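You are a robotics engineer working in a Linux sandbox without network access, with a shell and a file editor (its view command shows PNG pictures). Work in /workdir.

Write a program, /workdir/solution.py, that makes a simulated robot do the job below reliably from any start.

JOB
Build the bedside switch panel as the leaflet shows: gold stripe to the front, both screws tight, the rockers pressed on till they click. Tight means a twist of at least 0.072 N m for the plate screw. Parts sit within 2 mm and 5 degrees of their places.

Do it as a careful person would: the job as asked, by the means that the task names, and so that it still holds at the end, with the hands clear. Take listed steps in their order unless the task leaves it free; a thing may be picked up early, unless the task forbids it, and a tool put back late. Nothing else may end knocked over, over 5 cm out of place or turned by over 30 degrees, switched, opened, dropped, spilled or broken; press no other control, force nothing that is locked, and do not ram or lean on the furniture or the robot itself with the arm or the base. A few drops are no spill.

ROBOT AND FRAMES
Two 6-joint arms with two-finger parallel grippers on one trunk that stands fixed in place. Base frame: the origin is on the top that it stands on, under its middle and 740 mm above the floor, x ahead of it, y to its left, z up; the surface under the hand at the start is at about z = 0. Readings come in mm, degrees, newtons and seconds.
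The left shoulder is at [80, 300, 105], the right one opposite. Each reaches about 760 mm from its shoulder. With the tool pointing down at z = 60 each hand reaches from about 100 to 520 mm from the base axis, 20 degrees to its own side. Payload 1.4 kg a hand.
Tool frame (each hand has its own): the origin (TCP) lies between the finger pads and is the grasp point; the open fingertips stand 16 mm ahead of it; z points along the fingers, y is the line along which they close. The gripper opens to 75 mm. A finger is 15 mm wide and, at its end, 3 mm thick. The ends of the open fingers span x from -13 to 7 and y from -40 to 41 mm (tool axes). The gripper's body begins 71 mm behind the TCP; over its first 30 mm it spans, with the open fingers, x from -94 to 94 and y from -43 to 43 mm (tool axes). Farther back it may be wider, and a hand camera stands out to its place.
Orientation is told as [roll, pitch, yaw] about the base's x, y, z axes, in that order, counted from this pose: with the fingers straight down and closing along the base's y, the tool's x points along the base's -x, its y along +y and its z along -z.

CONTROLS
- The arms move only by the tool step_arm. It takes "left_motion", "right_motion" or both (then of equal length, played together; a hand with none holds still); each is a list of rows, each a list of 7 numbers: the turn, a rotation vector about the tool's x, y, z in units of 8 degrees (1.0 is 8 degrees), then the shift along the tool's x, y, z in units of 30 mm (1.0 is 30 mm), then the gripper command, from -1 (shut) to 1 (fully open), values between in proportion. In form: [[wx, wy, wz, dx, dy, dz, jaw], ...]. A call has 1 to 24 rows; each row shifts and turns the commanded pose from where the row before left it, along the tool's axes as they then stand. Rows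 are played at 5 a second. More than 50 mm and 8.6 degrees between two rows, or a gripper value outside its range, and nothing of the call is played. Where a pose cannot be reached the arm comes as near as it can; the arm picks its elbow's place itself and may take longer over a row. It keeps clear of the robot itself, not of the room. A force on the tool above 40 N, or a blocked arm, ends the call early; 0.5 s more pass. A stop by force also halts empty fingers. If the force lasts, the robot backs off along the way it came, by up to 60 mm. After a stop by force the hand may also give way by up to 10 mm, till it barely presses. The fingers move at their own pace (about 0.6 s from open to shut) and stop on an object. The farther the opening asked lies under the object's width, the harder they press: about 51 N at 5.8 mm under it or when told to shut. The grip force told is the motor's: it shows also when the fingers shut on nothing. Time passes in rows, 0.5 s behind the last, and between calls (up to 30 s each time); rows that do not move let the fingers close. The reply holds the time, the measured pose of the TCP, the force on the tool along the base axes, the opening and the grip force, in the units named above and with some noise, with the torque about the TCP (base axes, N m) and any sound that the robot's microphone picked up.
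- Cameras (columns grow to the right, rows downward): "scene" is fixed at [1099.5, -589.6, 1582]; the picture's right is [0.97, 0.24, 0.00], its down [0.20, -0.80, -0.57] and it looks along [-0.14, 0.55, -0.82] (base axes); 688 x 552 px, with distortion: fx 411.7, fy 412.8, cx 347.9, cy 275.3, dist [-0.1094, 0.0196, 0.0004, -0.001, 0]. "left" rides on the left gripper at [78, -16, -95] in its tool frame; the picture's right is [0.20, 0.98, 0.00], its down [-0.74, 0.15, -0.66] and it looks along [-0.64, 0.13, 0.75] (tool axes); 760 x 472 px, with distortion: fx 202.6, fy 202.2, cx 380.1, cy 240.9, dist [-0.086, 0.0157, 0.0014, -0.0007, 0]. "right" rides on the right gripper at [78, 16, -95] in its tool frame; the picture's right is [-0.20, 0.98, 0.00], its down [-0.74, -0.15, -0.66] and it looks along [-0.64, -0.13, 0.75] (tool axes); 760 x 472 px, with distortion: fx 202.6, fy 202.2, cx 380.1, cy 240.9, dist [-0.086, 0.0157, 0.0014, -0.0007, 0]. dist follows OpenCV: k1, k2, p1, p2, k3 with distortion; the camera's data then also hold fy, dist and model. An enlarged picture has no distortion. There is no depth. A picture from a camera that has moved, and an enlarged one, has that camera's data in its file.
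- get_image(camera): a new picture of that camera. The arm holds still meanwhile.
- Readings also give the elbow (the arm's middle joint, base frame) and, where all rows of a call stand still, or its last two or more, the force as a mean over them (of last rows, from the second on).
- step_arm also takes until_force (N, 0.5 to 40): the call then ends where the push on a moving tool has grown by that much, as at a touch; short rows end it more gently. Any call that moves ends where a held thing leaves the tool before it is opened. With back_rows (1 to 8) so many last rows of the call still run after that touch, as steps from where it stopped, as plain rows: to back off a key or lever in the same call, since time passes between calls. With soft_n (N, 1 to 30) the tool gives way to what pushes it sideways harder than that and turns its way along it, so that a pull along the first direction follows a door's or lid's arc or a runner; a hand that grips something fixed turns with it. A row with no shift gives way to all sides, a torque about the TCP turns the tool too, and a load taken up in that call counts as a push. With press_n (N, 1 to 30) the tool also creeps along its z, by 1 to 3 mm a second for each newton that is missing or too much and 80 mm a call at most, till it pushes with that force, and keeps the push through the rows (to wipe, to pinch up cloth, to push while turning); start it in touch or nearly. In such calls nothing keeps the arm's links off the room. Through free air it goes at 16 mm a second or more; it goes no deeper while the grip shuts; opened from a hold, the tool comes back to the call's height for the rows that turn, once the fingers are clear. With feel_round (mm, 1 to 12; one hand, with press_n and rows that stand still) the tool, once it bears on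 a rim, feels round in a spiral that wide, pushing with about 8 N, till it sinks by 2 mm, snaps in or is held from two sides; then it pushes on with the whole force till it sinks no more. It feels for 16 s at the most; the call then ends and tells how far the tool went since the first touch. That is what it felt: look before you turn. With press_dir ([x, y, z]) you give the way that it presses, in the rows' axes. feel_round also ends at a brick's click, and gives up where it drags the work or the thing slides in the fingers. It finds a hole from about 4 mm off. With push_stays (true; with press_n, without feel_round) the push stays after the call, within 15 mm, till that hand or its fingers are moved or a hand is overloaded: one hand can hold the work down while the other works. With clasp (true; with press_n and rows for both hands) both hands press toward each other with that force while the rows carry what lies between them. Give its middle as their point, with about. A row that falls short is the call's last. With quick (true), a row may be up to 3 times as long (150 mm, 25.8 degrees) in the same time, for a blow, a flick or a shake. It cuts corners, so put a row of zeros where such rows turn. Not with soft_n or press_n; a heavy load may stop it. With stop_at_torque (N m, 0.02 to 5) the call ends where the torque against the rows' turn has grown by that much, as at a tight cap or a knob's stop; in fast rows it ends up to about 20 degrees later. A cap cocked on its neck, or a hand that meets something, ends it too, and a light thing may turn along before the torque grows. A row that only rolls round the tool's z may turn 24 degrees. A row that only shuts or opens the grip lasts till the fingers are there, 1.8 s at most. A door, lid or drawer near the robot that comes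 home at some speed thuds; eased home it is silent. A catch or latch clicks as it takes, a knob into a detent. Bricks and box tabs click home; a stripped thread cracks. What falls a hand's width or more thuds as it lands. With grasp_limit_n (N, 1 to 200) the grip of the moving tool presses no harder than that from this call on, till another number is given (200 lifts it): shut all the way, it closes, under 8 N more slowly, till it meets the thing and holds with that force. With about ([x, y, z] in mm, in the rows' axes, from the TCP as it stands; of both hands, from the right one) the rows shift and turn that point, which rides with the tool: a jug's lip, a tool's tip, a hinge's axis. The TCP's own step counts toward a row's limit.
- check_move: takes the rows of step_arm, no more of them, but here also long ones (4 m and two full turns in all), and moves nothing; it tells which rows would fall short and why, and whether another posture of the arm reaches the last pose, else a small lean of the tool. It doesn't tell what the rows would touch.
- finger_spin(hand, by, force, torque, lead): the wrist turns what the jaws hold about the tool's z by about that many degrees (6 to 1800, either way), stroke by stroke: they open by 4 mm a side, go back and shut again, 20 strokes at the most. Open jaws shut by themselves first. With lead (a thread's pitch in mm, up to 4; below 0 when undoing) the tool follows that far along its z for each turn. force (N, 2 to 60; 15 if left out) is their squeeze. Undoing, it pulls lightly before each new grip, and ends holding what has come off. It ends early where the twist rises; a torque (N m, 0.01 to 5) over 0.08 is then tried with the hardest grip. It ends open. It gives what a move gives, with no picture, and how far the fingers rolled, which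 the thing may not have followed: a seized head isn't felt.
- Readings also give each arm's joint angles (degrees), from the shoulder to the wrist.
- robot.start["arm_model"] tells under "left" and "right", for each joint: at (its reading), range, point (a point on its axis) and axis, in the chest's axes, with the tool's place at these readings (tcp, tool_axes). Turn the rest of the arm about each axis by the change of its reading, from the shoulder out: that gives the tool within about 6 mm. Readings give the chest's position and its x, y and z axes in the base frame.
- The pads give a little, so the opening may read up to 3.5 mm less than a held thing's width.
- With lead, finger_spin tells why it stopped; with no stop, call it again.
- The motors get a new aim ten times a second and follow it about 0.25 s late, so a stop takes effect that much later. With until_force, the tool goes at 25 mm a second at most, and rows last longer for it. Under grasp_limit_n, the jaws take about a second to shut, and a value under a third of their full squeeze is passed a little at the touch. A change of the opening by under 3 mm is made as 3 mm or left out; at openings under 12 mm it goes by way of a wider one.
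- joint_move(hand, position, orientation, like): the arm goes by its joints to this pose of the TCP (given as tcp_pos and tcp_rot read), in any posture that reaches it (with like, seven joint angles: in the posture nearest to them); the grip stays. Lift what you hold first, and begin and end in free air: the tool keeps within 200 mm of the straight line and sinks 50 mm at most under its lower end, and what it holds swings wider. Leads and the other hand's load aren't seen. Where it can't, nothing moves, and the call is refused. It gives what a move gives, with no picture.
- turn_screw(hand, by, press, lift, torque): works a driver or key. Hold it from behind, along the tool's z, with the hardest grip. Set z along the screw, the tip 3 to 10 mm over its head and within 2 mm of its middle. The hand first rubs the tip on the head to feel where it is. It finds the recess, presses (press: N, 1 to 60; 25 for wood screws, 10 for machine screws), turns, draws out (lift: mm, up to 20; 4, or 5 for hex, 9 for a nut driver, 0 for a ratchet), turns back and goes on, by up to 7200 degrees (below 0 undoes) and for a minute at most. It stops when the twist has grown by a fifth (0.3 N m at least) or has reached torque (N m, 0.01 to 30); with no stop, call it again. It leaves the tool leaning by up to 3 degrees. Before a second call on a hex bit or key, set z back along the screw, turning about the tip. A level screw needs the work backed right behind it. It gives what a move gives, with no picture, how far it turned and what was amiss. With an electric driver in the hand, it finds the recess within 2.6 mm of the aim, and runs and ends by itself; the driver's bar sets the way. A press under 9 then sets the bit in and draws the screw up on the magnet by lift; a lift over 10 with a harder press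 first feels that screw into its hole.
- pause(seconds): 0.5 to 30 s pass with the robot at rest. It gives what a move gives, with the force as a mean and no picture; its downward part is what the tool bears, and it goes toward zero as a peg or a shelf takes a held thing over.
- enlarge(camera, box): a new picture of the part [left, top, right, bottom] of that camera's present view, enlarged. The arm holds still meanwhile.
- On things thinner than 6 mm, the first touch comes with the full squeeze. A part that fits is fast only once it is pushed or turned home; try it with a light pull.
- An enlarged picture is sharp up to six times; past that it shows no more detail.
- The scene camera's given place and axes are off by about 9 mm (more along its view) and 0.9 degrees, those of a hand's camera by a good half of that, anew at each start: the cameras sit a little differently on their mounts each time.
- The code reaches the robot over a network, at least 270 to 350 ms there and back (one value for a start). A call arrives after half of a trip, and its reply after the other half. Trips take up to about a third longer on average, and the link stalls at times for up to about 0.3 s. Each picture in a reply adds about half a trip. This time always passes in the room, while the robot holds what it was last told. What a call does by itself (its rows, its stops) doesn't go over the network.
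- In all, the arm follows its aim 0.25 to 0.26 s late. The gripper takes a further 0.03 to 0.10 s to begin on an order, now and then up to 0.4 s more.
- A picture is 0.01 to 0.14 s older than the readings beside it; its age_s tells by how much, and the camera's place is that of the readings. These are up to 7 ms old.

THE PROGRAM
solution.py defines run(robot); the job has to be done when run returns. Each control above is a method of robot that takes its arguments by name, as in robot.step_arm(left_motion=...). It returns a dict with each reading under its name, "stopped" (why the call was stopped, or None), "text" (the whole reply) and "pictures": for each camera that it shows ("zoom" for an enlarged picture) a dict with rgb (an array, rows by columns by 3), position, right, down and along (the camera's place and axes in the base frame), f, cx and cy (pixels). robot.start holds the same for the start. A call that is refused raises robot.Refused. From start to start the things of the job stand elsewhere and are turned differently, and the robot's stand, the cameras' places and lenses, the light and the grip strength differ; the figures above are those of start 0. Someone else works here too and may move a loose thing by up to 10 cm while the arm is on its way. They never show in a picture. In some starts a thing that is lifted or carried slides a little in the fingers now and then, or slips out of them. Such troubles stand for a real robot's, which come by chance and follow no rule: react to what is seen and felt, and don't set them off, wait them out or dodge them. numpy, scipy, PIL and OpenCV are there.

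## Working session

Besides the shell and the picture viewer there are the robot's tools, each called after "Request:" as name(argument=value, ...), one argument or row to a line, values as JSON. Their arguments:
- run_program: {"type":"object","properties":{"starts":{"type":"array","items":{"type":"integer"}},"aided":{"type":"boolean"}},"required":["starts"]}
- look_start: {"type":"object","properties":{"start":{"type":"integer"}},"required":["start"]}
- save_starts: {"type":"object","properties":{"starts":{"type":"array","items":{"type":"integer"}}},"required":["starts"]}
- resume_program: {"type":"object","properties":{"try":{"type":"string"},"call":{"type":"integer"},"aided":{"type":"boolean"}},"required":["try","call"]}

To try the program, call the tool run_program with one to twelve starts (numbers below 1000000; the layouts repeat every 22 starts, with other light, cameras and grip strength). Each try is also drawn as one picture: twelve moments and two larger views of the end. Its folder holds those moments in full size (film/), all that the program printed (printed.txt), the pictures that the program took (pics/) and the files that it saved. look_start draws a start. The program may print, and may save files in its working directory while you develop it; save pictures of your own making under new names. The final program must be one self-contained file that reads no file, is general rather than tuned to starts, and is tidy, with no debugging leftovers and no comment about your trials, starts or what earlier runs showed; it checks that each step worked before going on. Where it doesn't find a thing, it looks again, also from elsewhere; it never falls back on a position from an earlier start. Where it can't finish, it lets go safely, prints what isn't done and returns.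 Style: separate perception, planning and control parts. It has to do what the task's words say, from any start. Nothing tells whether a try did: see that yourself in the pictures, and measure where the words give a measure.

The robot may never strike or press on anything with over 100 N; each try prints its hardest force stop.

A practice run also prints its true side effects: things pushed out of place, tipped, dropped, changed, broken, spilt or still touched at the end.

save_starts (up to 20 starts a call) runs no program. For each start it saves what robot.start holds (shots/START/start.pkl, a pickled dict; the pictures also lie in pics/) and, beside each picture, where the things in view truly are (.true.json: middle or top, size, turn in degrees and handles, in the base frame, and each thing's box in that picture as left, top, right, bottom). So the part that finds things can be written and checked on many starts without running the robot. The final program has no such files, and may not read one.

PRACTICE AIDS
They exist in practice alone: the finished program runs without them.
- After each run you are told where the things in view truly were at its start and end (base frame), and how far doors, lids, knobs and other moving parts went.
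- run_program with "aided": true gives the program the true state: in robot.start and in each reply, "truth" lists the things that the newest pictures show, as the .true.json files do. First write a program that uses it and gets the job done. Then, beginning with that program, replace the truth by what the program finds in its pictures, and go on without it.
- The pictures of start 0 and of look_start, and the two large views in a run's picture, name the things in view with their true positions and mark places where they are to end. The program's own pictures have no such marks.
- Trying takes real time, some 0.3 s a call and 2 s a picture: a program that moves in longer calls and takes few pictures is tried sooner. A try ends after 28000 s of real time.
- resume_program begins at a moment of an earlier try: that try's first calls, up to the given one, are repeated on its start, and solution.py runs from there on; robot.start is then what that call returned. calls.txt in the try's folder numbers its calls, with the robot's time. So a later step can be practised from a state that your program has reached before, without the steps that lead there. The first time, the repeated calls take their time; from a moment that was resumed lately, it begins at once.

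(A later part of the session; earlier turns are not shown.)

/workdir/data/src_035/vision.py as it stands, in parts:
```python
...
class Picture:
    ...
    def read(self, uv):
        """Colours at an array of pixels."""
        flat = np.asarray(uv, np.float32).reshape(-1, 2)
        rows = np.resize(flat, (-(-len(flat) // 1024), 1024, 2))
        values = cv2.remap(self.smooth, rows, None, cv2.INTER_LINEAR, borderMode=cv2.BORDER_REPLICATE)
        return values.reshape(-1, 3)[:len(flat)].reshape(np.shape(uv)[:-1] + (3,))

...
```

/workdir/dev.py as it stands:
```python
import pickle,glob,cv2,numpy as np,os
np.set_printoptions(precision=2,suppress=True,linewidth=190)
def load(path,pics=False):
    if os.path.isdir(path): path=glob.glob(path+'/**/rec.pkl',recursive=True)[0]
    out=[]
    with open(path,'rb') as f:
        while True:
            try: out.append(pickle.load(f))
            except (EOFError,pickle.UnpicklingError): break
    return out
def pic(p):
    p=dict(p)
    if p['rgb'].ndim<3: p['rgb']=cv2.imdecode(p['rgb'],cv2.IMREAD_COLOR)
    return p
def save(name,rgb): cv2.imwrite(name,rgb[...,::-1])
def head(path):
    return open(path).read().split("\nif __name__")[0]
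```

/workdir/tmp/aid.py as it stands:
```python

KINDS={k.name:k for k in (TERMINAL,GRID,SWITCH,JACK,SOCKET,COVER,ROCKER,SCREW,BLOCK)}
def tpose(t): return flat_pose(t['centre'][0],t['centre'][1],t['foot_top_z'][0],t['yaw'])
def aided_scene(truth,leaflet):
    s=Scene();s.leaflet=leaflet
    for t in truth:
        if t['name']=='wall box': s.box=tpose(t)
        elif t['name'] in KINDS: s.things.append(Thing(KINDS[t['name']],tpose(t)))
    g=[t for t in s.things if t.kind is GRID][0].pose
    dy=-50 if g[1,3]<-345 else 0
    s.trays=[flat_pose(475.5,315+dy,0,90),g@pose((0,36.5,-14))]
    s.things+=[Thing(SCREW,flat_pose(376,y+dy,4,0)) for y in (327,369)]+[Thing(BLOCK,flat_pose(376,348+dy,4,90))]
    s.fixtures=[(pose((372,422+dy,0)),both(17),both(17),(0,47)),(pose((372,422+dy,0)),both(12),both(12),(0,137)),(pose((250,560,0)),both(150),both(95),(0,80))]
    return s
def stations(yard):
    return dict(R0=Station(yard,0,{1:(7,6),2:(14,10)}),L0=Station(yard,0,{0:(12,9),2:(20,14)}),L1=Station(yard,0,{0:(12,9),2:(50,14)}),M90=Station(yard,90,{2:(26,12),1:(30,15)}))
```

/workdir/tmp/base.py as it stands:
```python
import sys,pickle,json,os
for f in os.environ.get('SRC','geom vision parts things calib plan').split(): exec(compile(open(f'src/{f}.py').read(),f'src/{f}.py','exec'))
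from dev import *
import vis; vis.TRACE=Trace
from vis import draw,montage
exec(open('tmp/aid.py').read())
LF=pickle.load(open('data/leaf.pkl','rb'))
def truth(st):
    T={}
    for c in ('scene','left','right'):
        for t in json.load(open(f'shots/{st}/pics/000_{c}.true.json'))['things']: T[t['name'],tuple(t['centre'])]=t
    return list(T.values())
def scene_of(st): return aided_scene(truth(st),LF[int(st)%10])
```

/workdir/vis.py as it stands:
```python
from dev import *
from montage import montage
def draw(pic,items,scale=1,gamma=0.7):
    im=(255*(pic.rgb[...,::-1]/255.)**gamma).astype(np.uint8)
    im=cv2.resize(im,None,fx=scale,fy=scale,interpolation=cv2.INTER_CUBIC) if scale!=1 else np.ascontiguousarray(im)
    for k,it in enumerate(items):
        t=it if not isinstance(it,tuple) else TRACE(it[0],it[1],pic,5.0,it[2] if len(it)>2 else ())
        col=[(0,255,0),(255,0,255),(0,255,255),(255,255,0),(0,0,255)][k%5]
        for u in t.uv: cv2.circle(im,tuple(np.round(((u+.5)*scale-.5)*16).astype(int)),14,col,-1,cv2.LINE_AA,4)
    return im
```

```bash
cd /workdir && ./py tmp/p33.py "screw" | cut -c1-220 | head -90; cat tmp/p35.py; ./py tmp/p35.py | cut -c1-250 | head -60
```

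```text
19 543 15/0 s0 0 OK  1.2 -1.4 23.2 >-0.3  0.2 16.6 >-0.7 -0.6  4.6
2 507 5/0 s0 0 OK  0.6 -0.7 20.7 >-1.0 -0.2 13.7 >-1.0  0.5  5.0
44 484 15/0 s0 0 OK -0.7 -0.5 22.3 > 0.2 -0.6 16.5 >-0.8  0.6  4.1
44 732 15/0 s0 1 OK -1.3 -0.5 22.1 > 0.2 -1.1 16.6 > 0.2 -0.3  4.8
45 541 10/0 s-2 0 --  0.0 -1.3 21.1 >-1.4  0.9 15.9 >-2.6  0.2 11.3 >-2.4  1.0 11.1 >-0.9 -1.8 11.1
45 554 10/0 s-2 1 --  1.1  0.7 21.4 >-1.9  1.3 16.4 >-3.1  1.8 10.7 >-3.0  1.7 10.7 >-2.8 -0.7 10.6
45 569 10/0 s-2 2 -- -0.1 -0.1 23.6 >-2.3  0.9 15.8 >-2.8  0.8 10.9 >-2.5  1.2 10.7 >-2.0 -1.1 10.5
45 576 10/0 s0 3 OK  0.1 -1.0 24.1 >-0.7  2.2 16.7 >-2.3  0.9  6.4
45 817 10/0 s-1 4 --  0.3 -2.1 24.3 > 1.6 -1.0 23.2 > 0.2  0.8 -1.4 > 1.8 -1.3 21.7
45 828 10/0 s-1 5 --  0.9 -0.3 23.7 > 0.9  0.1 22.0 > 0.2  0.7 -1.2 > 1.7  0.8 20.5
45 835 10/0 s-1 6 --  0.7 -0.6 24.1 > 0.5  1.0 20.7 > 0.0  0.2 -0.3 > 0.3 -0.3 20.1
45 848 10/0 s-2 7 --  0.5  0.6 22.3 >-0.1  0.9 16.1 >-1.3  1.2  9.8 >-1.4  1.3  9.7 >-1.5  1.3  9.7
45 857 10/0 s-1 8 -- -0.7 -2.5 22.1 >-1.1 -0.9 20.2 > 0.0  0.0 -0.0 >-0.6 -1.7 20.0
45 868 10/0 s0 9 -- -0.9  0.3 21.0 >-1.1  0.7 14.1 >-2.5  1.9  3.0
47 542 10/0 s0 0 OK  0.3  0.2 22.1 >-0.6  0.7 17.0 >-1.0  0.7  6.2
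47 1468 10/0 s-1 1 -- -0.3  1.6 22.8 >-0.6  0.4 21.9 > 0.2  0.5 -0.8 >-0.6  2.3 20.3
47 1473 10/0 s0 2 OK -0.6  1.3 21.9 > 0.5 -0.6 16.1 >-0.8  0.2  4.3
48 568 5/0 s-1 0 -- -0.6 -0.7 20.9 > 0.0 -1.0 18.0 >-0.7 -0.7  1.4 >-0.2 -1.8 19.3
48 579 5/0 s-2 1 -- -0.3 -0.9 21.6 >-0.2 -2.3 17.5 >-1.2 -1.3  7.7 >-0.5 -0.8  7.8 >-0.4 -1.4  7.6
48 588 5/0 s0 2 OK  0.7 -1.3 23.0 >-1.6  0.3 13.7 >-0.4  0.6  4.6
48 849 5/0 s0 3 OK -1.3 -1.9 22.3 >-0.2 -1.2 15.6 > 0.2 -1.1  4.5
49 513 5/0 s0 0 OK -1.7 -1.1 21.2 >-0.0 -0.5 15.6 >-1.2  0.9  5.1
49 730 5/0 s-1 1 --  7.0 -4.8 28.8 > 4.7 -3.0 22.1 > 0.3  0.7 -1.4 > 5.3 -3.3 21.0
49 739 5/0 s0 2 OK  0.4 -0.6 22.4 >-2.1  0.7  9.6 >-2.6  0.7  3.8
51 462 5/0 s-1 0 -- -0.6 -0.2 21.6 >-0.3  0.4 21.0 > 0.4  0.4 -0.9 >-0.2  0.2 20.4
51 471 5/0 s-1 1 -- -1.1 -0.0 20.6 >-0.0  0.5 20.2 > 0.2  0.2 -0.4 >-0.3  0.0 20.2
51 482 5/0 s-1 2 --  0.7 -1.2 22.0 > 1.3 -1.0 19.8 > 0.1  0.1 -0.1 > 1.2 -2.3 20.1
51 491 5/0 s-1 3 --  0.5  0.1 21.2 > 2.1  0.4 19.9 >-0.0 -0.0  0.0 > 1.1 -0.8 20.0
51 498 5/0 s-1 4 --  0.4 -0.3 21.9 > 0.1  0.9 19.7 >-0.0 -0.0  0.0 >-0.3 -0.2 20.0
51 505 5/0 s-1 5 --  0.2  0.1 24.0 > 0.9  0.8 19.7 >-0.0 -0.0  0.1 > 0.6 -0.5 20.0
51 516 5/0 s-1 6 -- -1.0 -1.7 22.0 >-1.0 -0.4 19.3 >-0.1 -0.1  0.2 >-1.2 -1.3 19.9
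51 527 5/0 s-1 7 --  0.8  1.0 22.9 > 0.1  2.1 20.0 > 0.0  0.0 -0.1 >-0.1  1.3 20.0
51 536 5/0 s-1 8 --  1.2 -0.7 21.5 > 1.5  0.2 19.7 >-0.0 -0.0  0.0 >-0.0 -1.6 20.0
51 547 5/0 s-1 9 -- -2.7  0.7 20.0 >-2.5  1.4 19.9 >-0.0 -0.0  0.0 >-2.7  0.8 20.0
51 556 5/0 s-1 10 -- -0.2  1.0 22.3 >-0.0  1.9 19.4 >-0.0 -0.0  0.0 >-1.4  0.3 20.0
51 565 5/0 s-1 11 --  1.3 -0.5 20.5 > 1.0 -0.3 19.7 > 0.0  0.0 -0.0 > 1.8 -0.2 20.0
51 574 5/0 s-1 12 --  0.2 -1.2 21.3 > 0.5  0.2 19.8 >-0.0 -0.0  0.0 > 0.3 -1.1 20.0
51 585 5/0 s-1 13 --  0.0  0.7 23.6 >-1.1  1.8 19.6 >-0.1 -0.1  0.1 >-1.5  1.2 19.9
51 592 5/0 s-1 14 --  0.2 -0.1 23.1 >-0.2  1.3 20.0 > 0.0  0.0 -0.0 >-1.0 -0.0 20.0
51 597 5/0 s-1 15 -- -0.6  0.1 20.9 > 0.0  0.8 19.9 >-0.0 -0.0  0.1 >-0.4  0.4 20.0
51 608 5/0 s-1 16 --  2.1 -1.8 24.2 > 1.5 -0.1 20.1 > 0.0  0.0 -0.1 > 1.2 -0.9 20.0
51 619 5/0 s-1 17 -- -1.3  1.0 20.3 >-0.9  1.6 19.7 > 0.0  0.0 -0.0 >-1.2  0.7 20.0
51 624 5/0 s-1 18 --  0.3 -0.2 21.7 >-0.1  1.0 19.9 > 0.0  0.0 -0.0 >-0.5 -0.1 20.0
51 635 5/0 s-1 19 -- -0.4  0.6 20.9 >-0.4  0.7 19.7 >-0.0 -0.0  0.0 >-0.6  0.1 20.0
51 697 5/0 s-1 20 -- -0.2 -1.2 23.9 > 0.4  0.1 20.8 > 0.3  0.3 -0.6 > 0.0 -0.5 20.3
51 704 5/0 s-1 21 -- -0.7 -0.3 23.8 >-1.6  1.4 20.6 > 0.1  0.1 -0.2 >-2.4  0.4 20.1
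51 711 5/0 s0 22 -- -1.5 -1.4 23.2 > 0.7  0.1 17.8 >-1.6 -0.7  2.7
53 513 10/0 s-1 0 -- -0.1  0.4 24.3 > 0.8 -1.4 21.1 > 0.1  0.1 -0.4 > 2.4  1.7 20.2
53 520 10/0 s-1 1 --  1.4  0.4 22.6 > 1.6 -1.4 20.4 > 0.0  0.0 -0.1 > 0.3 -2.1 20.1
53 529 10/0 s-1 2 --  2.6  1.6 23.8 > 2.6  0.1 20.4 > 0.0  0.0 -0.0 > 3.2  2.2 20.0
53 536 10/0 s-1 3 --  1.6  0.2 23.1 > 1.4 -0.1 20.2 > 0.0  0.0 -0.0 > 2.1  1.0 20.0
53 543 10/0 s-1 4 --  1.5 -0.0 23.3 > 0.8 -1.3 20.4 >-0.1 -0.1  0.2 > 0.6 -0.1 19.9
53 552 10/0 s-1 5 --  1.6  0.7 23.2 > 1.2 -0.8 20.1 >-0.1 -0.1  0.5 > 1.5 -0.0 19.8
53 559 10/0 s-1 6 --  0.7  0.2 23.4 > 1.3 -1.8 20.1 >-0.1 -0.1  0.3 > 1.6 -0.2 19.9
53 566 10/0 s-1 7 --  0.8  0.9 22.7 > 1.2 -0.8 20.0 >-0.0 -0.0  0.1 > 0.5 -0.2 19.9
53 571 10/0 s-1 8 -- -0.7 -1.5 22.3 >-0.4 -2.0 20.0 > 0.1  0.1 -0.4 > 0.3  0.1 20.2
53 578 10/0 s-1 9 --  2.2  0.5 23.5 > 2.1 -0.8 20.8 > 0.1  0.1 -0.3 > 2.6  0.5 20.1
53 585 10/0 s-1 10 --  2.1  1.0 22.8 > 2.2 -0.2 19.6 > 0.0  0.0 -0.0 > 1.3 -0.4 20.0
53 592 10/0 s-1 11 --  0.8  1.3 22.8 > 1.3 -0.8 20.4 >-0.0 -0.0  0.2 > 0.6  0.1 19.9
53 601 10/0 s-1 12 --  0.8 -0.3 22.7 > 2.0 -1.0 19.8 >-0.1 -0.1  0.4 > 2.1 -0.5 19.8
53 610 10/0 s-1 13 --  2.6  0.8 24.3 > 2.4 -0.3 20.2 >-0.1 -0.1  0.2 > 1.5 -0.4 19.9
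53 617 10/0 s-1 14 --  1.1 -0.4 22.7 > 0.9 -2.4 20.3 >-0.0 -0.0  0.1 >-0.2 -1.9 20.0
53 622 10/0 s-1 15 --  2.0  0.2 24.6 > 1.0 -0.9 20.9 > 0.2  0.2 -0.5 > 2.9  1.5 20.2
53 629 10/0 s-1 16 --  1.5  0.4 21.7 > 1.3 -0.9 19.9 >-0.1 -0.1  0.4 > 1.7  0.2 19.8
53 636 10/0 s-1 17 --  0.6 -0.8 23.1 > 0.2 -1.4 19.9 >-0.1 -0.1  0.2 > 1.1  0.0 19.9
53 643 10/0 s-1 18 --  0.7  0.5 22.3 > 0.5 -0.5 20.1 >-0.0 -0.0  0.1 >-0.3 -0.4 20.0
53 648 10/0 s-1 19 --  1.4  0.9 22.3 > 1.2 -0.1 20.0 > 0.0  0.0 -0.0 > 1.1 -0.1 20.0
53 711 10/0 s0 20 -- -1.8  1.0 22.0 >-1.1  1.0 14.4 >-1.4  0.8 10.1 >-1.4  0.6 10.3 > 0.1  0.6  3.6
55 523 15/0 s-2 0 -- -0.3  5.1 22.9 > 0.8  1.0 15.8 >-0.1  0.1 11.9 >-0.2  0.4 11.7 >-0.1  0.5 11.7
55 534 15/0 s-1 1 -- -0.1  0.3 23.4 > 0.0 -0.3 22.1 > 0.1  0.6 -1.4 > 0.4  0.8 20.8
55 545 15/0 s-1 2 --  0.4  1.3 22.1 > 0.6  0.7 20.9 > 0.0  0.3 -0.6 > 1.2  1.1 20.3
55 552 15/0 s-1 3 --  1.5  1.5 22.7 > 0.6  0.3 20.3 >-0.1 -0.4  0.9 > 1.9  1.3 19.6
55 568 15/0 s-2 4 --  3.9  7.7 26.3 > 2.0 -0.4 17.5 > 2.0 -3.1 16.8 > 1.9 -2.6 16.2 > 1.9 -3.0 16.1
55 577 15/0 s-2 5 --  1.1  2.2 21.2 > 0.7 -0.4 17.2 > 0.9 -2.5 16.4 > 0.8 -2.8 15.8 > 0.7 -3.3 15.6
55 590 15/0 s-2 6 --  1.6  1.7 24.1 >-0.3 -0.4 17.3 > 0.2 -1.5 15.9 >-0.9 -3.8 15.7 >-1.0 -4.2 15.6
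55 605 15/0 s-2 7 --  2.3  1.1 22.5 >-1.5 -1.2 16.5 >-1.3 -2.8 15.4 >-1.3 -2.8 15.4 >-1.3 -3.3 15.2
55 616 15/0 s-2 8 --  1.3  0.8 23.2 >-0.8 -0.6 17.4 >-0.4 -3.7 15.9 >-0.6 -3.4 15.3 >-1.8 -3.7 15.1
55 627 15/0 s-2 9 --  0.1  1.1 23.4 >-2.1 -0.4 16.2 >-1.7 -1.4 15.1 >-2.2 -2.5 14.9 >-2.1 -4.1 14.8
55 636 15/0 s-2 10 --  0.8  1.6 24.0 >-1.6 -0.2 16.3 >-1.9 -2.6 15.5 >-1.5 -3.0 14.8 >-2.1 -3.4 14.6
55 649 15/0 s-2 11 --  0.3  1.3 23.2 >-2.7  0.0 16.0 >-3.0 -2.8 15.2 >-2.8 -3.5 14.8 >-3.8 -4.1 14.4
55 664 15/0 s-2 12 --  3.4  0.9 23.3 >-5.7 -0.2 15.6 >-5.7 -1.9 14.7 >-6.2 -2.8 14.4 >-6.7 -3.6 14.0
55 679 15/0 s-2 13 -- -0.7  2.2 20.0 >-4.2  0.3 15.2 >-4.5 -1.7 14.1 >-4.6 -2.1 14.0 >-2.0 -2.8 13.0
55 694 15/0 s-2 14 -- -5.3  1.3 21.0 >-2.7 -0.3 17.0 >-4.7 -2.6 13.2 >-4.5 -2.6 12.3 >-3.3 -2.5 10.3
55 709 15/0 s0 15 --  1.4  0.2 22.2 >-3.5  1.8 15.8 >-5.6 -0.3 11.4 >-5.6 -1.3 10.4 >-6.9 -0.1  6.6
61 489 10/0 s0 0 OK -0.8  1.0 21.8 > 1.4  0.6 17.1 > 1.2  0.9  4.1
61 720 10/0 s0 1 OK -1.1  0.4 23.3 >-0.5  0.7 15.6 >-2.0  1.4  4.8
63 542 10/0 s0 0 OK  1.1  0.7 22.8 > 0.3  0.4 16.9 >-1.0  0.9  4.2
63 865 10/0 s-1 1 --  0.0 -0.4 22.8 > 0.1 -0.8 21.6 > 0.2  0.5 -1.2 > 1.0 -0.2 20.5
63 874 10/0 s-1 2 --  0.3  0.9 22.6 >-0.4  0.0 20.4 > 0.0  0.1 -0.3 > 0.8  0.6 20.1
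63 879 10/0 s-1 3 --  0.9 -1.5 23.3 >-0.6 -1.1 19.9 > 0.0  0.0 -0.0 >-0.4 -2.2 20.0
import sys,os,glob
os.environ['SRC']='geom vision parts things calib plan plan2 plan3'
exec(open('tmp/base.py').read())
f=lambda v:' '.join(f'{x:.1f}' for x in v)
for run,L in pickle.load(open(sys.argv[1] if len(sys.argv)>1 else 'data/notes35.pkl','rb')):
    if '034' in run: continue
    k=0;st=[];mis=0;ck=[]
    def flush():
        global st,mis,ck
        if st: print('     strokes',len(st),'mis',mis,'turns',f"{st[-1]['turns']:.1f}",'lag',' '.join(f"{-s['lag']:.1f}" for s in st[:2]),'..',' '.join(f"{-s['lag']:.1f}/{s['torque']:.0f}/{s['turned']:.0f}" for s in st[-5:]),'seen',f(ck[-3:]))
        st=[];mis=0;ck=[]
    for i,(n,name,kw) in enumerate(L):
        if name=='spin': flush();k=0;print(run[9:],n,'spin',kw['lean'],kw['first'],kw['sweep'],kw['give'])
        if name=='insert' and 'screw' in kw['kind']:
            k+=1
            if k<5 or kw['short']==0: print('    ',n,kw['short'],' > '.join(f(v) for v in kw['log']))
        if name=='stroke': st.append(kw)
        if name=='misgrip' and 'wanted' not in kw: mis+=1
        if name=='check' and 'screw' in kw['kind']: ck.append(kw['fit'][2,3]-kw['guess'][2,3])
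    flush()
start44 467 spin 0 70 170 -5
     484 0 -0.7 -0.5 22.3 > 0.2 -0.6 16.5 > -0.8 0.6 4.1
     strokes 14 mis 0 turns 6.3 lag 0.9 0.9 .. 0.7/2/170 1.0/2/169 0.8/4/170 -0.0/-3/52 1.7/14/169 seen 2.4 1.8 1.2
start44 713 spin 0 60 170 -5
     732 0 -1.3 -0.5 22.1 > 0.2 -1.1 16.6 > 0.2 -0.3 4.8
     strokes 16 mis 0 turns 6.9 lag 1.0 0.8 .. 1.1/1/169 1.2/5/169 0.9/6/169 1.6/15/168 -0.0/-10/34 seen 2.1 1.2 -1.0
start45 514 spin 0 70 170 -5
     541 -2 0.0 -1.3 21.1 > -1.4 0.9 15.9 > -2.6 0.2 11.3 > -2.4 1.0 11.1 > -0.9 -1.8 11.1
     554 -2 1.1 0.7 21.4 > -1.9 1.3 16.4 > -3.1 1.8 10.7 > -3.0 1.7 10.7 > -2.8 -0.7 10.6
     569 -2 -0.1 -0.1 23.6 > -2.3 0.9 15.8 > -2.8 0.8 10.9 > -2.5 1.2 10.7 > -2.0 -1.1 10.5
     576 0 0.1 -1.0 24.1 > -0.7 2.2 16.7 > -2.3 0.9 6.4
     strokes 13 mis 0 turns 6.1 lag 1.2 0.8 .. 0.7/5/170 0.9/2/170 1.2/9/169 0.9/10/169 1.8/15/169 seen 2.8 0.9 -2.0
start45 803 spin 0 60 170 -5
     817 -1 0.3 -2.1 24.3 > 1.6 -1.0 23.2 > 0.2 0.8 -1.4 > 1.8 -1.3 21.7
     828 -1 0.9 -0.3 23.7 > 0.9 0.1 22.0 > 0.2 0.7 -1.2 > 1.7 0.8 20.5
     835 -1 0.7 -0.6 24.1 > 0.5 1.0 20.7 > 0.0 0.2 -0.3 > 0.3 -0.3 20.1
     848 -2 0.5 0.6 22.3 > -0.1 0.9 16.1 > -1.3 1.2 9.8 > -1.4 1.3 9.7 > -1.5 1.3 9.7
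     868 0 -0.9 0.3 21.0 > -1.1 0.7 14.1 > -2.5 1.9 3.0
     strokes 15 mis 0 turns 6.6 lag 1.0 1.2 .. 0.6/8/170 0.8/4/170 1.5/12/169 -0.0/-14/6 1.9/17/168 seen 1.2 1.7 -0.4
start47 522 spin 0 70 170 -5
     542 0 0.3 0.2 22.1 > -0.6 0.7 17.0 > -1.0 0.7 6.2
     strokes 13 mis 0 turns 6.1 lag 1.3 1.0 .. 1.1/5/170 1.1/5/170 1.4/3/169 1.5/6/169 2.4/18/168 seen 0.5 -1.0 -2.0
start47 1449 spin 0 60 170 -5
     1468 -1 -0.3 1.6 22.8 > -0.6 0.4 21.9 > 0.2 0.5 -0.8 > -0.6 2.3 20.3
     1473 0 -0.6 1.3 21.9 > 0.5 -0.6 16.1 > -0.8 0.2 4.3
     strokes 14 mis 0 turns 6.6 lag 0.9 1.1 .. 1.3/10/169 1.3/4/169 1.4/4/169 1.0/4/170 1.9/16/169 seen -0.4 -2.1 -2.5
start48 552 spin 5 30 170 -5
     568 -1 -0.6 -0.7 20.9 > 0.0 -1.0 18.0 > -0.7 -0.7 1.4 > -0.2 -1.8 19.3
     579 -2 -0.3 -0.9 21.6 > -0.2 -2.3 17.5 > -1.2 -1.3 7.7 > -0.5 -0.8 7.8 > -0.4 -1.4 7.6
     588 0 0.7 -1.3 23.0 > -1.6 0.3 13.7 > -0.4 0.6 4.6
     strokes 14 mis 0 turns 6.6 lag 0.8 0.5 .. 1.2/5/170 1.3/3/170 1.2/8/169 2.0/15/169 1.7/12/169 seen 1.3 2.3 -0.6
start48 828 spin 0 60 170 -5
     849 0 -1.3 -1.9 22.3 > -0.2 -1.2 15.6 > 0.2 -1.1 4.5
     strokes 14 mis 0 turns 6.3 lag 1.1 1.3 .. 1.4/2/169 1.4/3/169 -0.0/-5/54 1.3/8/169 2.1/19/168 seen -0.2 1.4 -1.5
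start49 491 spin 10 30 170 -5
     513 0 -1.7 -1.1 21.2 > -0.0 -0.5 15.6 > -1.2 0.9 5.1
     strokes 15 mis 0 turns 6.8 lag 0.9 1.0 .. 0.9/8/170 0.6/6/170 0.9/17/170 -0.0/-12/52 1.8/18/169 seen -0.5 -2.1 -1.7
start49 705 spin 0 60 170 -5
     730 -1 7.0 -4.8 28.8 > 4.7 -3.0 22.1 > 0.3 0.7 -1.4 > 5.3 -3.3 21.0
     739 0 0.4 -0.6 22.4 > -2.1 0.7 9.6 > -2.6 0.7 3.8
     strokes 17 mis 1 turns 6.8 lag 1.1 1.6 .. -0.0/-8/39 1.4/5/170 -0.0/-8/26 2.2/12/169 2.1/15/169 seen 2.0 1.8 1.7
start51 440 spin 10 30 170 -5
     462 -1 -0.6 -0.2 21.6 > -0.3 0.4 21.0 > 0.4 0.4 -0.9 > -0.2 0.2 20.4
     471 -1 -1.1 -0.0 20.6 > -0.0 0.5 20.2 > 0.2 0.2 -0.4 > -0.3 0.0 20.2
     482 -1 0.7 -1.2 22.0 > 1.3 -1.0 19.8 > 0.1 0.1 -0.1 > 1.2 -2.3 20.1
     491 -1 0.5 0.1 21.2 > 2.1 0.4 19.9 > -0.0 -0.0 0.0 > 1.1 -0.8 20.0
start51 653 spin 10 30 170 -5
start51 675 spin 10 30 170 -5
     697 -1 -0.2 -1.2 23.9 > 0.4 0.1 20.8 > 0.3 0.3 -0.6 > 0.0 -0.5 20.3
     704 -1 -0.7 -0.3 23.8 > -1.6 1.4 20.6 > 0.1 0.1 -0.2 > -2.4 0.4 20.1
     711 0 -1.5 -1.4 23.2 > 0.7 0.1 17.8 > -1.6 -0.7 2.7
     strokes 14 mis 0 turns 6.2 lag -0.0 0.8 .. 1.6/5/170 1.1/2/170 1.1/4/170 1.2/2/170 1.9/18/169 seen 0.6 0.1 -0.9
start51 942 spin 5 20 170 -5
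start51 995 spin 5 20 170 -5
start51 1059 spin 5 20 170 -5
start51 1109 spin 5 20 170 -5
start51 1150 spin 5 20 170 -5
start51 1182 spin 5 20 170 -5
start53 495 spin 5 30 170 -5
     513 -1 -0.1 0.4 24.3 > 0.8 -1.4 21.1 > 0.1 0.1 -0.4 > 2.4 1.7 20.2
```

```bash
cd /workdir; ls runs | tail -30
```

```text
028_start1
028_start2
028_start3
028_start4
028_start5
028_start7
028_start9
030_start11
030_start12
030_start15
030_start16
030_start17
030_start18
030_start19
030_start21
031_start19
032_start19
034_start19
034_start2
035_start44
035_start45
035_start47
035_start48
035_start49
035_start50
035_start51
035_start53
035_start55
035_start61
035_start63
```

```bash
cd /workdir && cat > tmp/p40.py <<'E'
import sys,os,glob
os.environ['SRC']='geom vision parts things calib plan plan2 plan3'
exec(open('tmp/base.py').read())
R=[]
for run,L in pickle.load(open('data/notes35.pkl','rb')):
    for i,(n,name,kw) in enumerate(L):
        if name in('seat','check') and 'screw' not in kw['kind'] :
            d=kw['fit'][:3,3]-kw['guess'][:3,3]
            if name=='seat': R.append((np.hypot(*d[:2]),d[2],run[9:],n,kw['kind'],kw['support']))
R.sort(key=lambda r:-r[0])
print(len(R))
for r in R[:22]: print('%.1f %.1f %s %d %s %.2f'%r)
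E
./py tmp/p40.py; sed -n 1,178p src/calib.py
```

```text
402
9.0 -0.0 start47 1614 switch rocker 0.58
7.8 -0.2 start47 1739 switch rocker 0.49
7.2 -0.3 start47 1728 switch rocker 0.38
6.6 -0.1 start47 1754 switch rocker 0.50
6.5 0.9 start49 1298 switch rocker 0.64
5.6 -0.4 start49 1127 switch rocker 0.18
4.7 -0.1 start48 127 grid frame 0.67
4.5 1.6 start2 390 socket module 0.55
3.9 0.2 start48 134 grid frame 0.68
3.8 1.0 start45 250 switch module 0.57
3.6 0.4 start49 259 switch module 0.55
3.5 -0.5 start63 113 terminal block 0.70
3.5 -0.1 start19 114 terminal block 0.73
3.3 0.3 start48 107 grid frame 0.68
3.2 1.1 start48 248 switch module 0.47
3.1 1.7 start53 229 switch module 0.47
3.0 1.1 start63 263 switch module 0.56
3.0 1.4 start47 1725 switch rocker 0.38
2.8 1.5 start51 262 switch module 0.58
2.7 0.3 start45 86 terminal block 0.61
2.7 0.9 start19 265 switch module 0.46
2.7 0.5 start49 94 terminal block 0.66


class Calibration:
    """What one arm's readings leave out: joint offsets, give and play, the seat of the base and of the camera."""

    # Rows: offsets (deg), give (deg per N m), play with the motor's push, play with gravity, base, camera.
    MEAN = np.array([[0, 0, 0, 0, 0, 0], [0, 0.05, 0.04, 0.35, 0.3, 0.02], [-0.18, -0.06, -0.01, -0.03, -0.07, -0.07],
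                     [0, 0, 0, 0.15, 0.12, 0.08], [0, 0, -1, 0, -0.8, 0], [0, 0, 0, 0, 0, 0]], float)
    SPREAD = np.array([[0.5, 0.6, 0.6, 3.0, 1.5, 2.0], [0.01, 0.02, 0.03, 0.12, 0.15, 0.1], [0.03] * 6,
                       [0.01, 0.01, 0.01, 0.15, 0.06, 0.05], [12, 5, 4, 0.2, 0.35, 0.05], [4, 4, 4, 0.6, 0.6, 0.6]])
    JITTER = np.array([0.07, 0.03, 0.03, 0.07, 0.05, 0.05])

    def __init__(self, kinematics, mount):
        self.kinematics, self.mount = kinematics, mount
        self.values = self.MEAN.copy()
        self.covariance = np.diag(self.SPREAD.ravel() ** 2)

    def terms(self, q, lag):
        load = self.kinematics.gravity(q)
        return np.array([np.ones(6), load, np.tanh(lag / 0.2), np.tanh(load / 0.05)])

    def error(self, q, lag):
        """True joint angles less the read ones; lag is how far the command leads each joint."""
        return (self.terms(q, lag) * self.values[:4]).sum(0)

    @property
    def seat(self):
        foot = pose(self.kinematics.base)
        return foot @ from_twist(self.values[4]) @ inv(foot)

    @property
    def lens(self):
        """The camera's pose in the tool's frame."""
        return self.mount @ from_twist(self.values[5])

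    def tool(self, q, lag=np.zeros(6)):
        return self.seat @ self.kinematics.forward(q + self.error(q, lag))

    def joints(self, T):
        """The joint readings that put the tool truly at T."""
        q = self.kinematics.inverse(inv(self.seat) @ T)[0]
        return q - self.error(q - self.values[0], np.zeros(6))

    def slopes(self, q, lag, point):
        """How a point that rides with the camera moves and turns with each of the 36 values."""
        terms, seat = self.terms(q, lag), self.seat
        pivots, axes, tool = self.kinematics.frames(q + (terms * self.values[:4]).sum(0))
        camera = seat @ tool @ self.lens
        joints = turning(apply(seat, pivots), axes @ seat[:3, :3].T, point)
        return np.hstack([joints * t for t in terms] + [moving(pose(self.kinematics.base), point), moving(camera, point)])

    def doubt(self, q, lag, point):
        """Covariance of the pose of a thing at this point, as the camera would see it."""
        J = self.slopes(q, lag, point)
        return J @ self.covariance @ J.T + (J[:, :6] * self.JITTER ** 2) @ J[:, :6].T


def turning(pivots, axes, point):
    """Shift and turn (6 x n) at a point for one degree about each axis."""
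    return np.hstack([np.cross(axes, point - pivots) * np.pi / 180, axes]).T


def moving(T, point):
    """Shift and turn (6 x 6) at a point for a millimetre along, and a degree about, each axis of T."""
    return np.hstack([np.vstack([T[:3, :3], np.zeros((3, 3))]), turning(T[:3, 3], T[:3, :3].T, point)])


class Survey:
    """Adjusts an arm's calibration, and the places of the things it has seen, to all of its sightings."""

    FLOOR = np.diag([0.2, 0.2, 0.2, 0.06, 0.06, 0.04]) ** 2
    LEVEL = np.array([300.0, 300.0, 0.15, 0.05, 0.05, 100.0])

    def __init__(self, calibration):
        self.calibration = calibration
        self.places, self.firsts, self.sightings, self.grips = {}, {}, [], []

    def add(self, key, level, shot, fit):
        """A thing that lies flat at this level, and has not moved since it got this key, was fitted in a shot."""
        if key not in self.places:
            self.places[key] = self.firsts[key] = flat_pose(*fit.pose[:2, 3], level, yaw_of(fit.pose))
        self.sightings.append((key, shot.q, shot.lag, inv(shot.camera) @ fit.pose, fit.covariance))

    def forget(self, key):
        self.sightings = [sighting for sighting in self.sightings if sighting[0] != key]
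        del self.places[key]

    def add_fingers(self, lens, fit):
        """The fingers were fitted in the tool's frame, with the camera taken to sit at `lens`."""
        self.grips.append((inv(lens) @ fit.pose, fit.covariance + np.diag([0.3, 0.15, 0.3, 0.15, 0.3, 0.2]) ** 2))

    def adjust(self, rounds=3):
        c, keys = self.calibration, list(self.places)
        size = 36 + 6 * len(keys)
        for _ in range(rounds):
            weights = np.r_[c.SPREAD.ravel(), np.tile(self.LEVEL, len(keys))] ** -2.0
            away = np.concatenate([(c.values - c.MEAN).ravel()] + [difference(self.places[k], self.firsts[k]) for k in keys])
            normal, pull = np.diag(weights), -weights * away
            for columns, J, misfit, covariance in self.equations(keys):
                W = np.linalg.inv(covariance)
                W /= max(1.0, np.sqrt(misfit @ W @ misfit / 16.0))
                normal[np.ix_(columns, columns)] += J.T @ W @ J
                pull[columns] -= J.T @ W @ misfit
            covariance = np.linalg.solve(normal, np.eye(size))
            step = covariance @ pull
            c.values, c.covariance = c.values + step[:36].reshape(6, 6), covariance[:36, :36]
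            for i, key in enumerate(keys):
                self.places[key] = nudged(self.places[key], step[36 + 6 * i:42 + 6 * i])

    def equations(self, keys):
        c = self.calibration
        home = np.array([0.0, 25.0, 76.0, 79.0, 90.0, 0.0])
        at = c.tool(home)[:3, 3]
        yield np.arange(30), c.slopes(home, np.zeros(6), at)[:3, :30], at - c.kinematics.forward(home)[:3, 3], 9.0 * np.eye(3)
        for seen, covariance in self.grips:
            yield np.arange(30, 36), moving(c.lens, np.zeros(3)), twist(c.lens @ seen), covariance
        for key, q, lag, seen, covariance in self.sightings:
            T = c.tool(q, lag) @ c.lens @ seen
            J = c.slopes(q, lag, T[:3, 3])
            columns = np.r_[:36, 36 + 6 * keys.index(key) + np.arange(6)]
            noise = 2 * covariance + self.FLOOR + (J[:, :6] * c.JITTER ** 2) @ J[:, :6].T
            yield columns, np.hstack([J, -np.eye(6)]), difference(T, self.places[key]), noise


def spot(calibration, shot, shape, guess, shift, turn, others=()):
    """Fit a thing that lies flat within about `shift` mm and `turn` degrees of the guess."""
    doubt = calibration.doubt(shot.q, shot.lag, guess[:3, 3]) + np.diag([shift, shift, 0.5, 0.1, 0.1, turn]) ** 2
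    reach = np.sqrt(np.diag(doubt)) * 1.4
    pic = shot.pictures[0]
    step = max(1.0, reach[0] / 9, 2.0 * np.linalg.norm(guess[:3, 3] - pic.pose[:3, 3]) / pic.focal[0])
    swing = min(2.5, np.degrees(step / min(np.abs(shape.corners[:, :2]).max(), 100)))
    offsets = lattice(x=(reach[0], step), y=(reach[1], step), z=(reach[2] - step / 2, 1.3 * step), yaw=(reach[5] - swing / 2, swing))
    return locate(shape, guess, shot.pictures, offsets, step, doubt, others)


def spot_held(shot, shape, tool, held, shift):
    """Fit a thing between the fingers, where it may have slid by about `shift` mm or swung round the pads."""
    shape, frame = Shape().add(shape, held), np.kron(np.eye(2), tool[:3, :3])

    def fitted(swing, rock):
        offsets = lattice(x=(shift, 1), y=(shift, 1), z=(shift, 1), pitch=(swing - 1, 2.5)) @ frame.T
        doubt = np.array([shift, 0.7 * shift, shift, rock, swing, rock])
        return locate(shape, tool, shot.pictures, offsets, 1.0, frame @ np.diag(doubt ** 2) @ frame.T)

    fit = fitted(max(1.5 * shift, 3.0), 1.5)
    if np.ptp(shape.corners, axis=0).max() < 100:
        firm = fitted(0.04, 0.04)
        if abs(twist(inv(tool) @ fit.pose)[4]) < 2.5 and firm.support > fit.support - 0.1 or firm.support > fit.support:
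            fit = firm
    fit.pose = fit.pose @ held
    return fit


def spot_seated(calibration, shot, shape, rest, seat):
    """Fit a thing that was let go at its seat; `rest` is what stands round it, in the seat's frame.
    Returns the fit, with its pose in that frame, and the seat's pose."""
    seat = spot(calibration, shot, rest, seat, 1.5, 1.0, [(shape, seat)]).pose
    doubt, others = [0.6, 0.6, 5.0, 0.7, 0.7, 0.5], [(rest, seat)]
    home = refine(shape, seat, shot.pictures, [0.6, 0.6, 0.5, 0.3, 0.3, 0.5], others, reach=1)
    high = locate(shape, shifted(seat, 7 * Z), shot.pictures, lattice(x=(1, 1), y=(1, 1), z=(6, 1)), 1.0, doubt, others)
    fit = high if high.support > home.support + 0.06 else home
    fit.pose = inv(seat) @ fit.pose
    return fit, seat


def spot_held_screw(shot, tool, held):
    """Fit a screw whose head is between the fingers. How far it has swung round the pads shows by where its shank ends."""
    pics, end, beyond = shot.pictures, screw_end_shape(), Shape().rod(0, 0, (-5.5, -1.5), 2.48)
    firm = locate(SCREW.shape, tool @ held, pics, lattice(x=(2, 0.5), y=(2, 0.5)), 0.5, [2, 2, 0.03, 0.05, 0.05, 0.05])
    head = pose(apply(firm.pose, (SHANK + 2) * Z), tool[:3, :3])
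    swung = [refine(SCREW.shape, head @ pose(R=rot("y", angle)) @ inv(head) @ firm.pose, pics, [0.3, 0.3, 0.1, 0.7, 0.7, 0.05])
             for angle in range(-24, 25, 2)]

    def merit(fit):
        swing = np.linalg.norm(difference(fit.pose, firm.pose)[3:])
        return support_at(end, fit.pose, pics) - support_at(beyond, fit.pose, pics) - min(0.025 * swing, 0.14)

    return max([firm] + swung, key=merit)
```

```bash
cd /workdir && ls runs/035_start44 | head -20; ls runs/035_start44/film | head -30; cat runs/035_start44/printed.txt | cut -c1-300; ls runs/035_start44/*.json runs/035_start44/film/*.json 2>/dev/null | head
```

```text
calls.txt
film
film.png
pics
printed.txt
rec.pkl
solution.py
00_0s.png
01_103s.png
02_168s.png
03_272s.png
04_388s.png
05_600s.png
06_824s.png
07_1202s.png
08_1408s.png
09_1735s.png
10_2025s.png
11_2412s.png
te69 gr103 sw180 sw212 sw250 sw290 sw316 te349 so374 co447 sc595 sc851 sw875 sw901 sw927 sw957 sw986 The panel is built.
```

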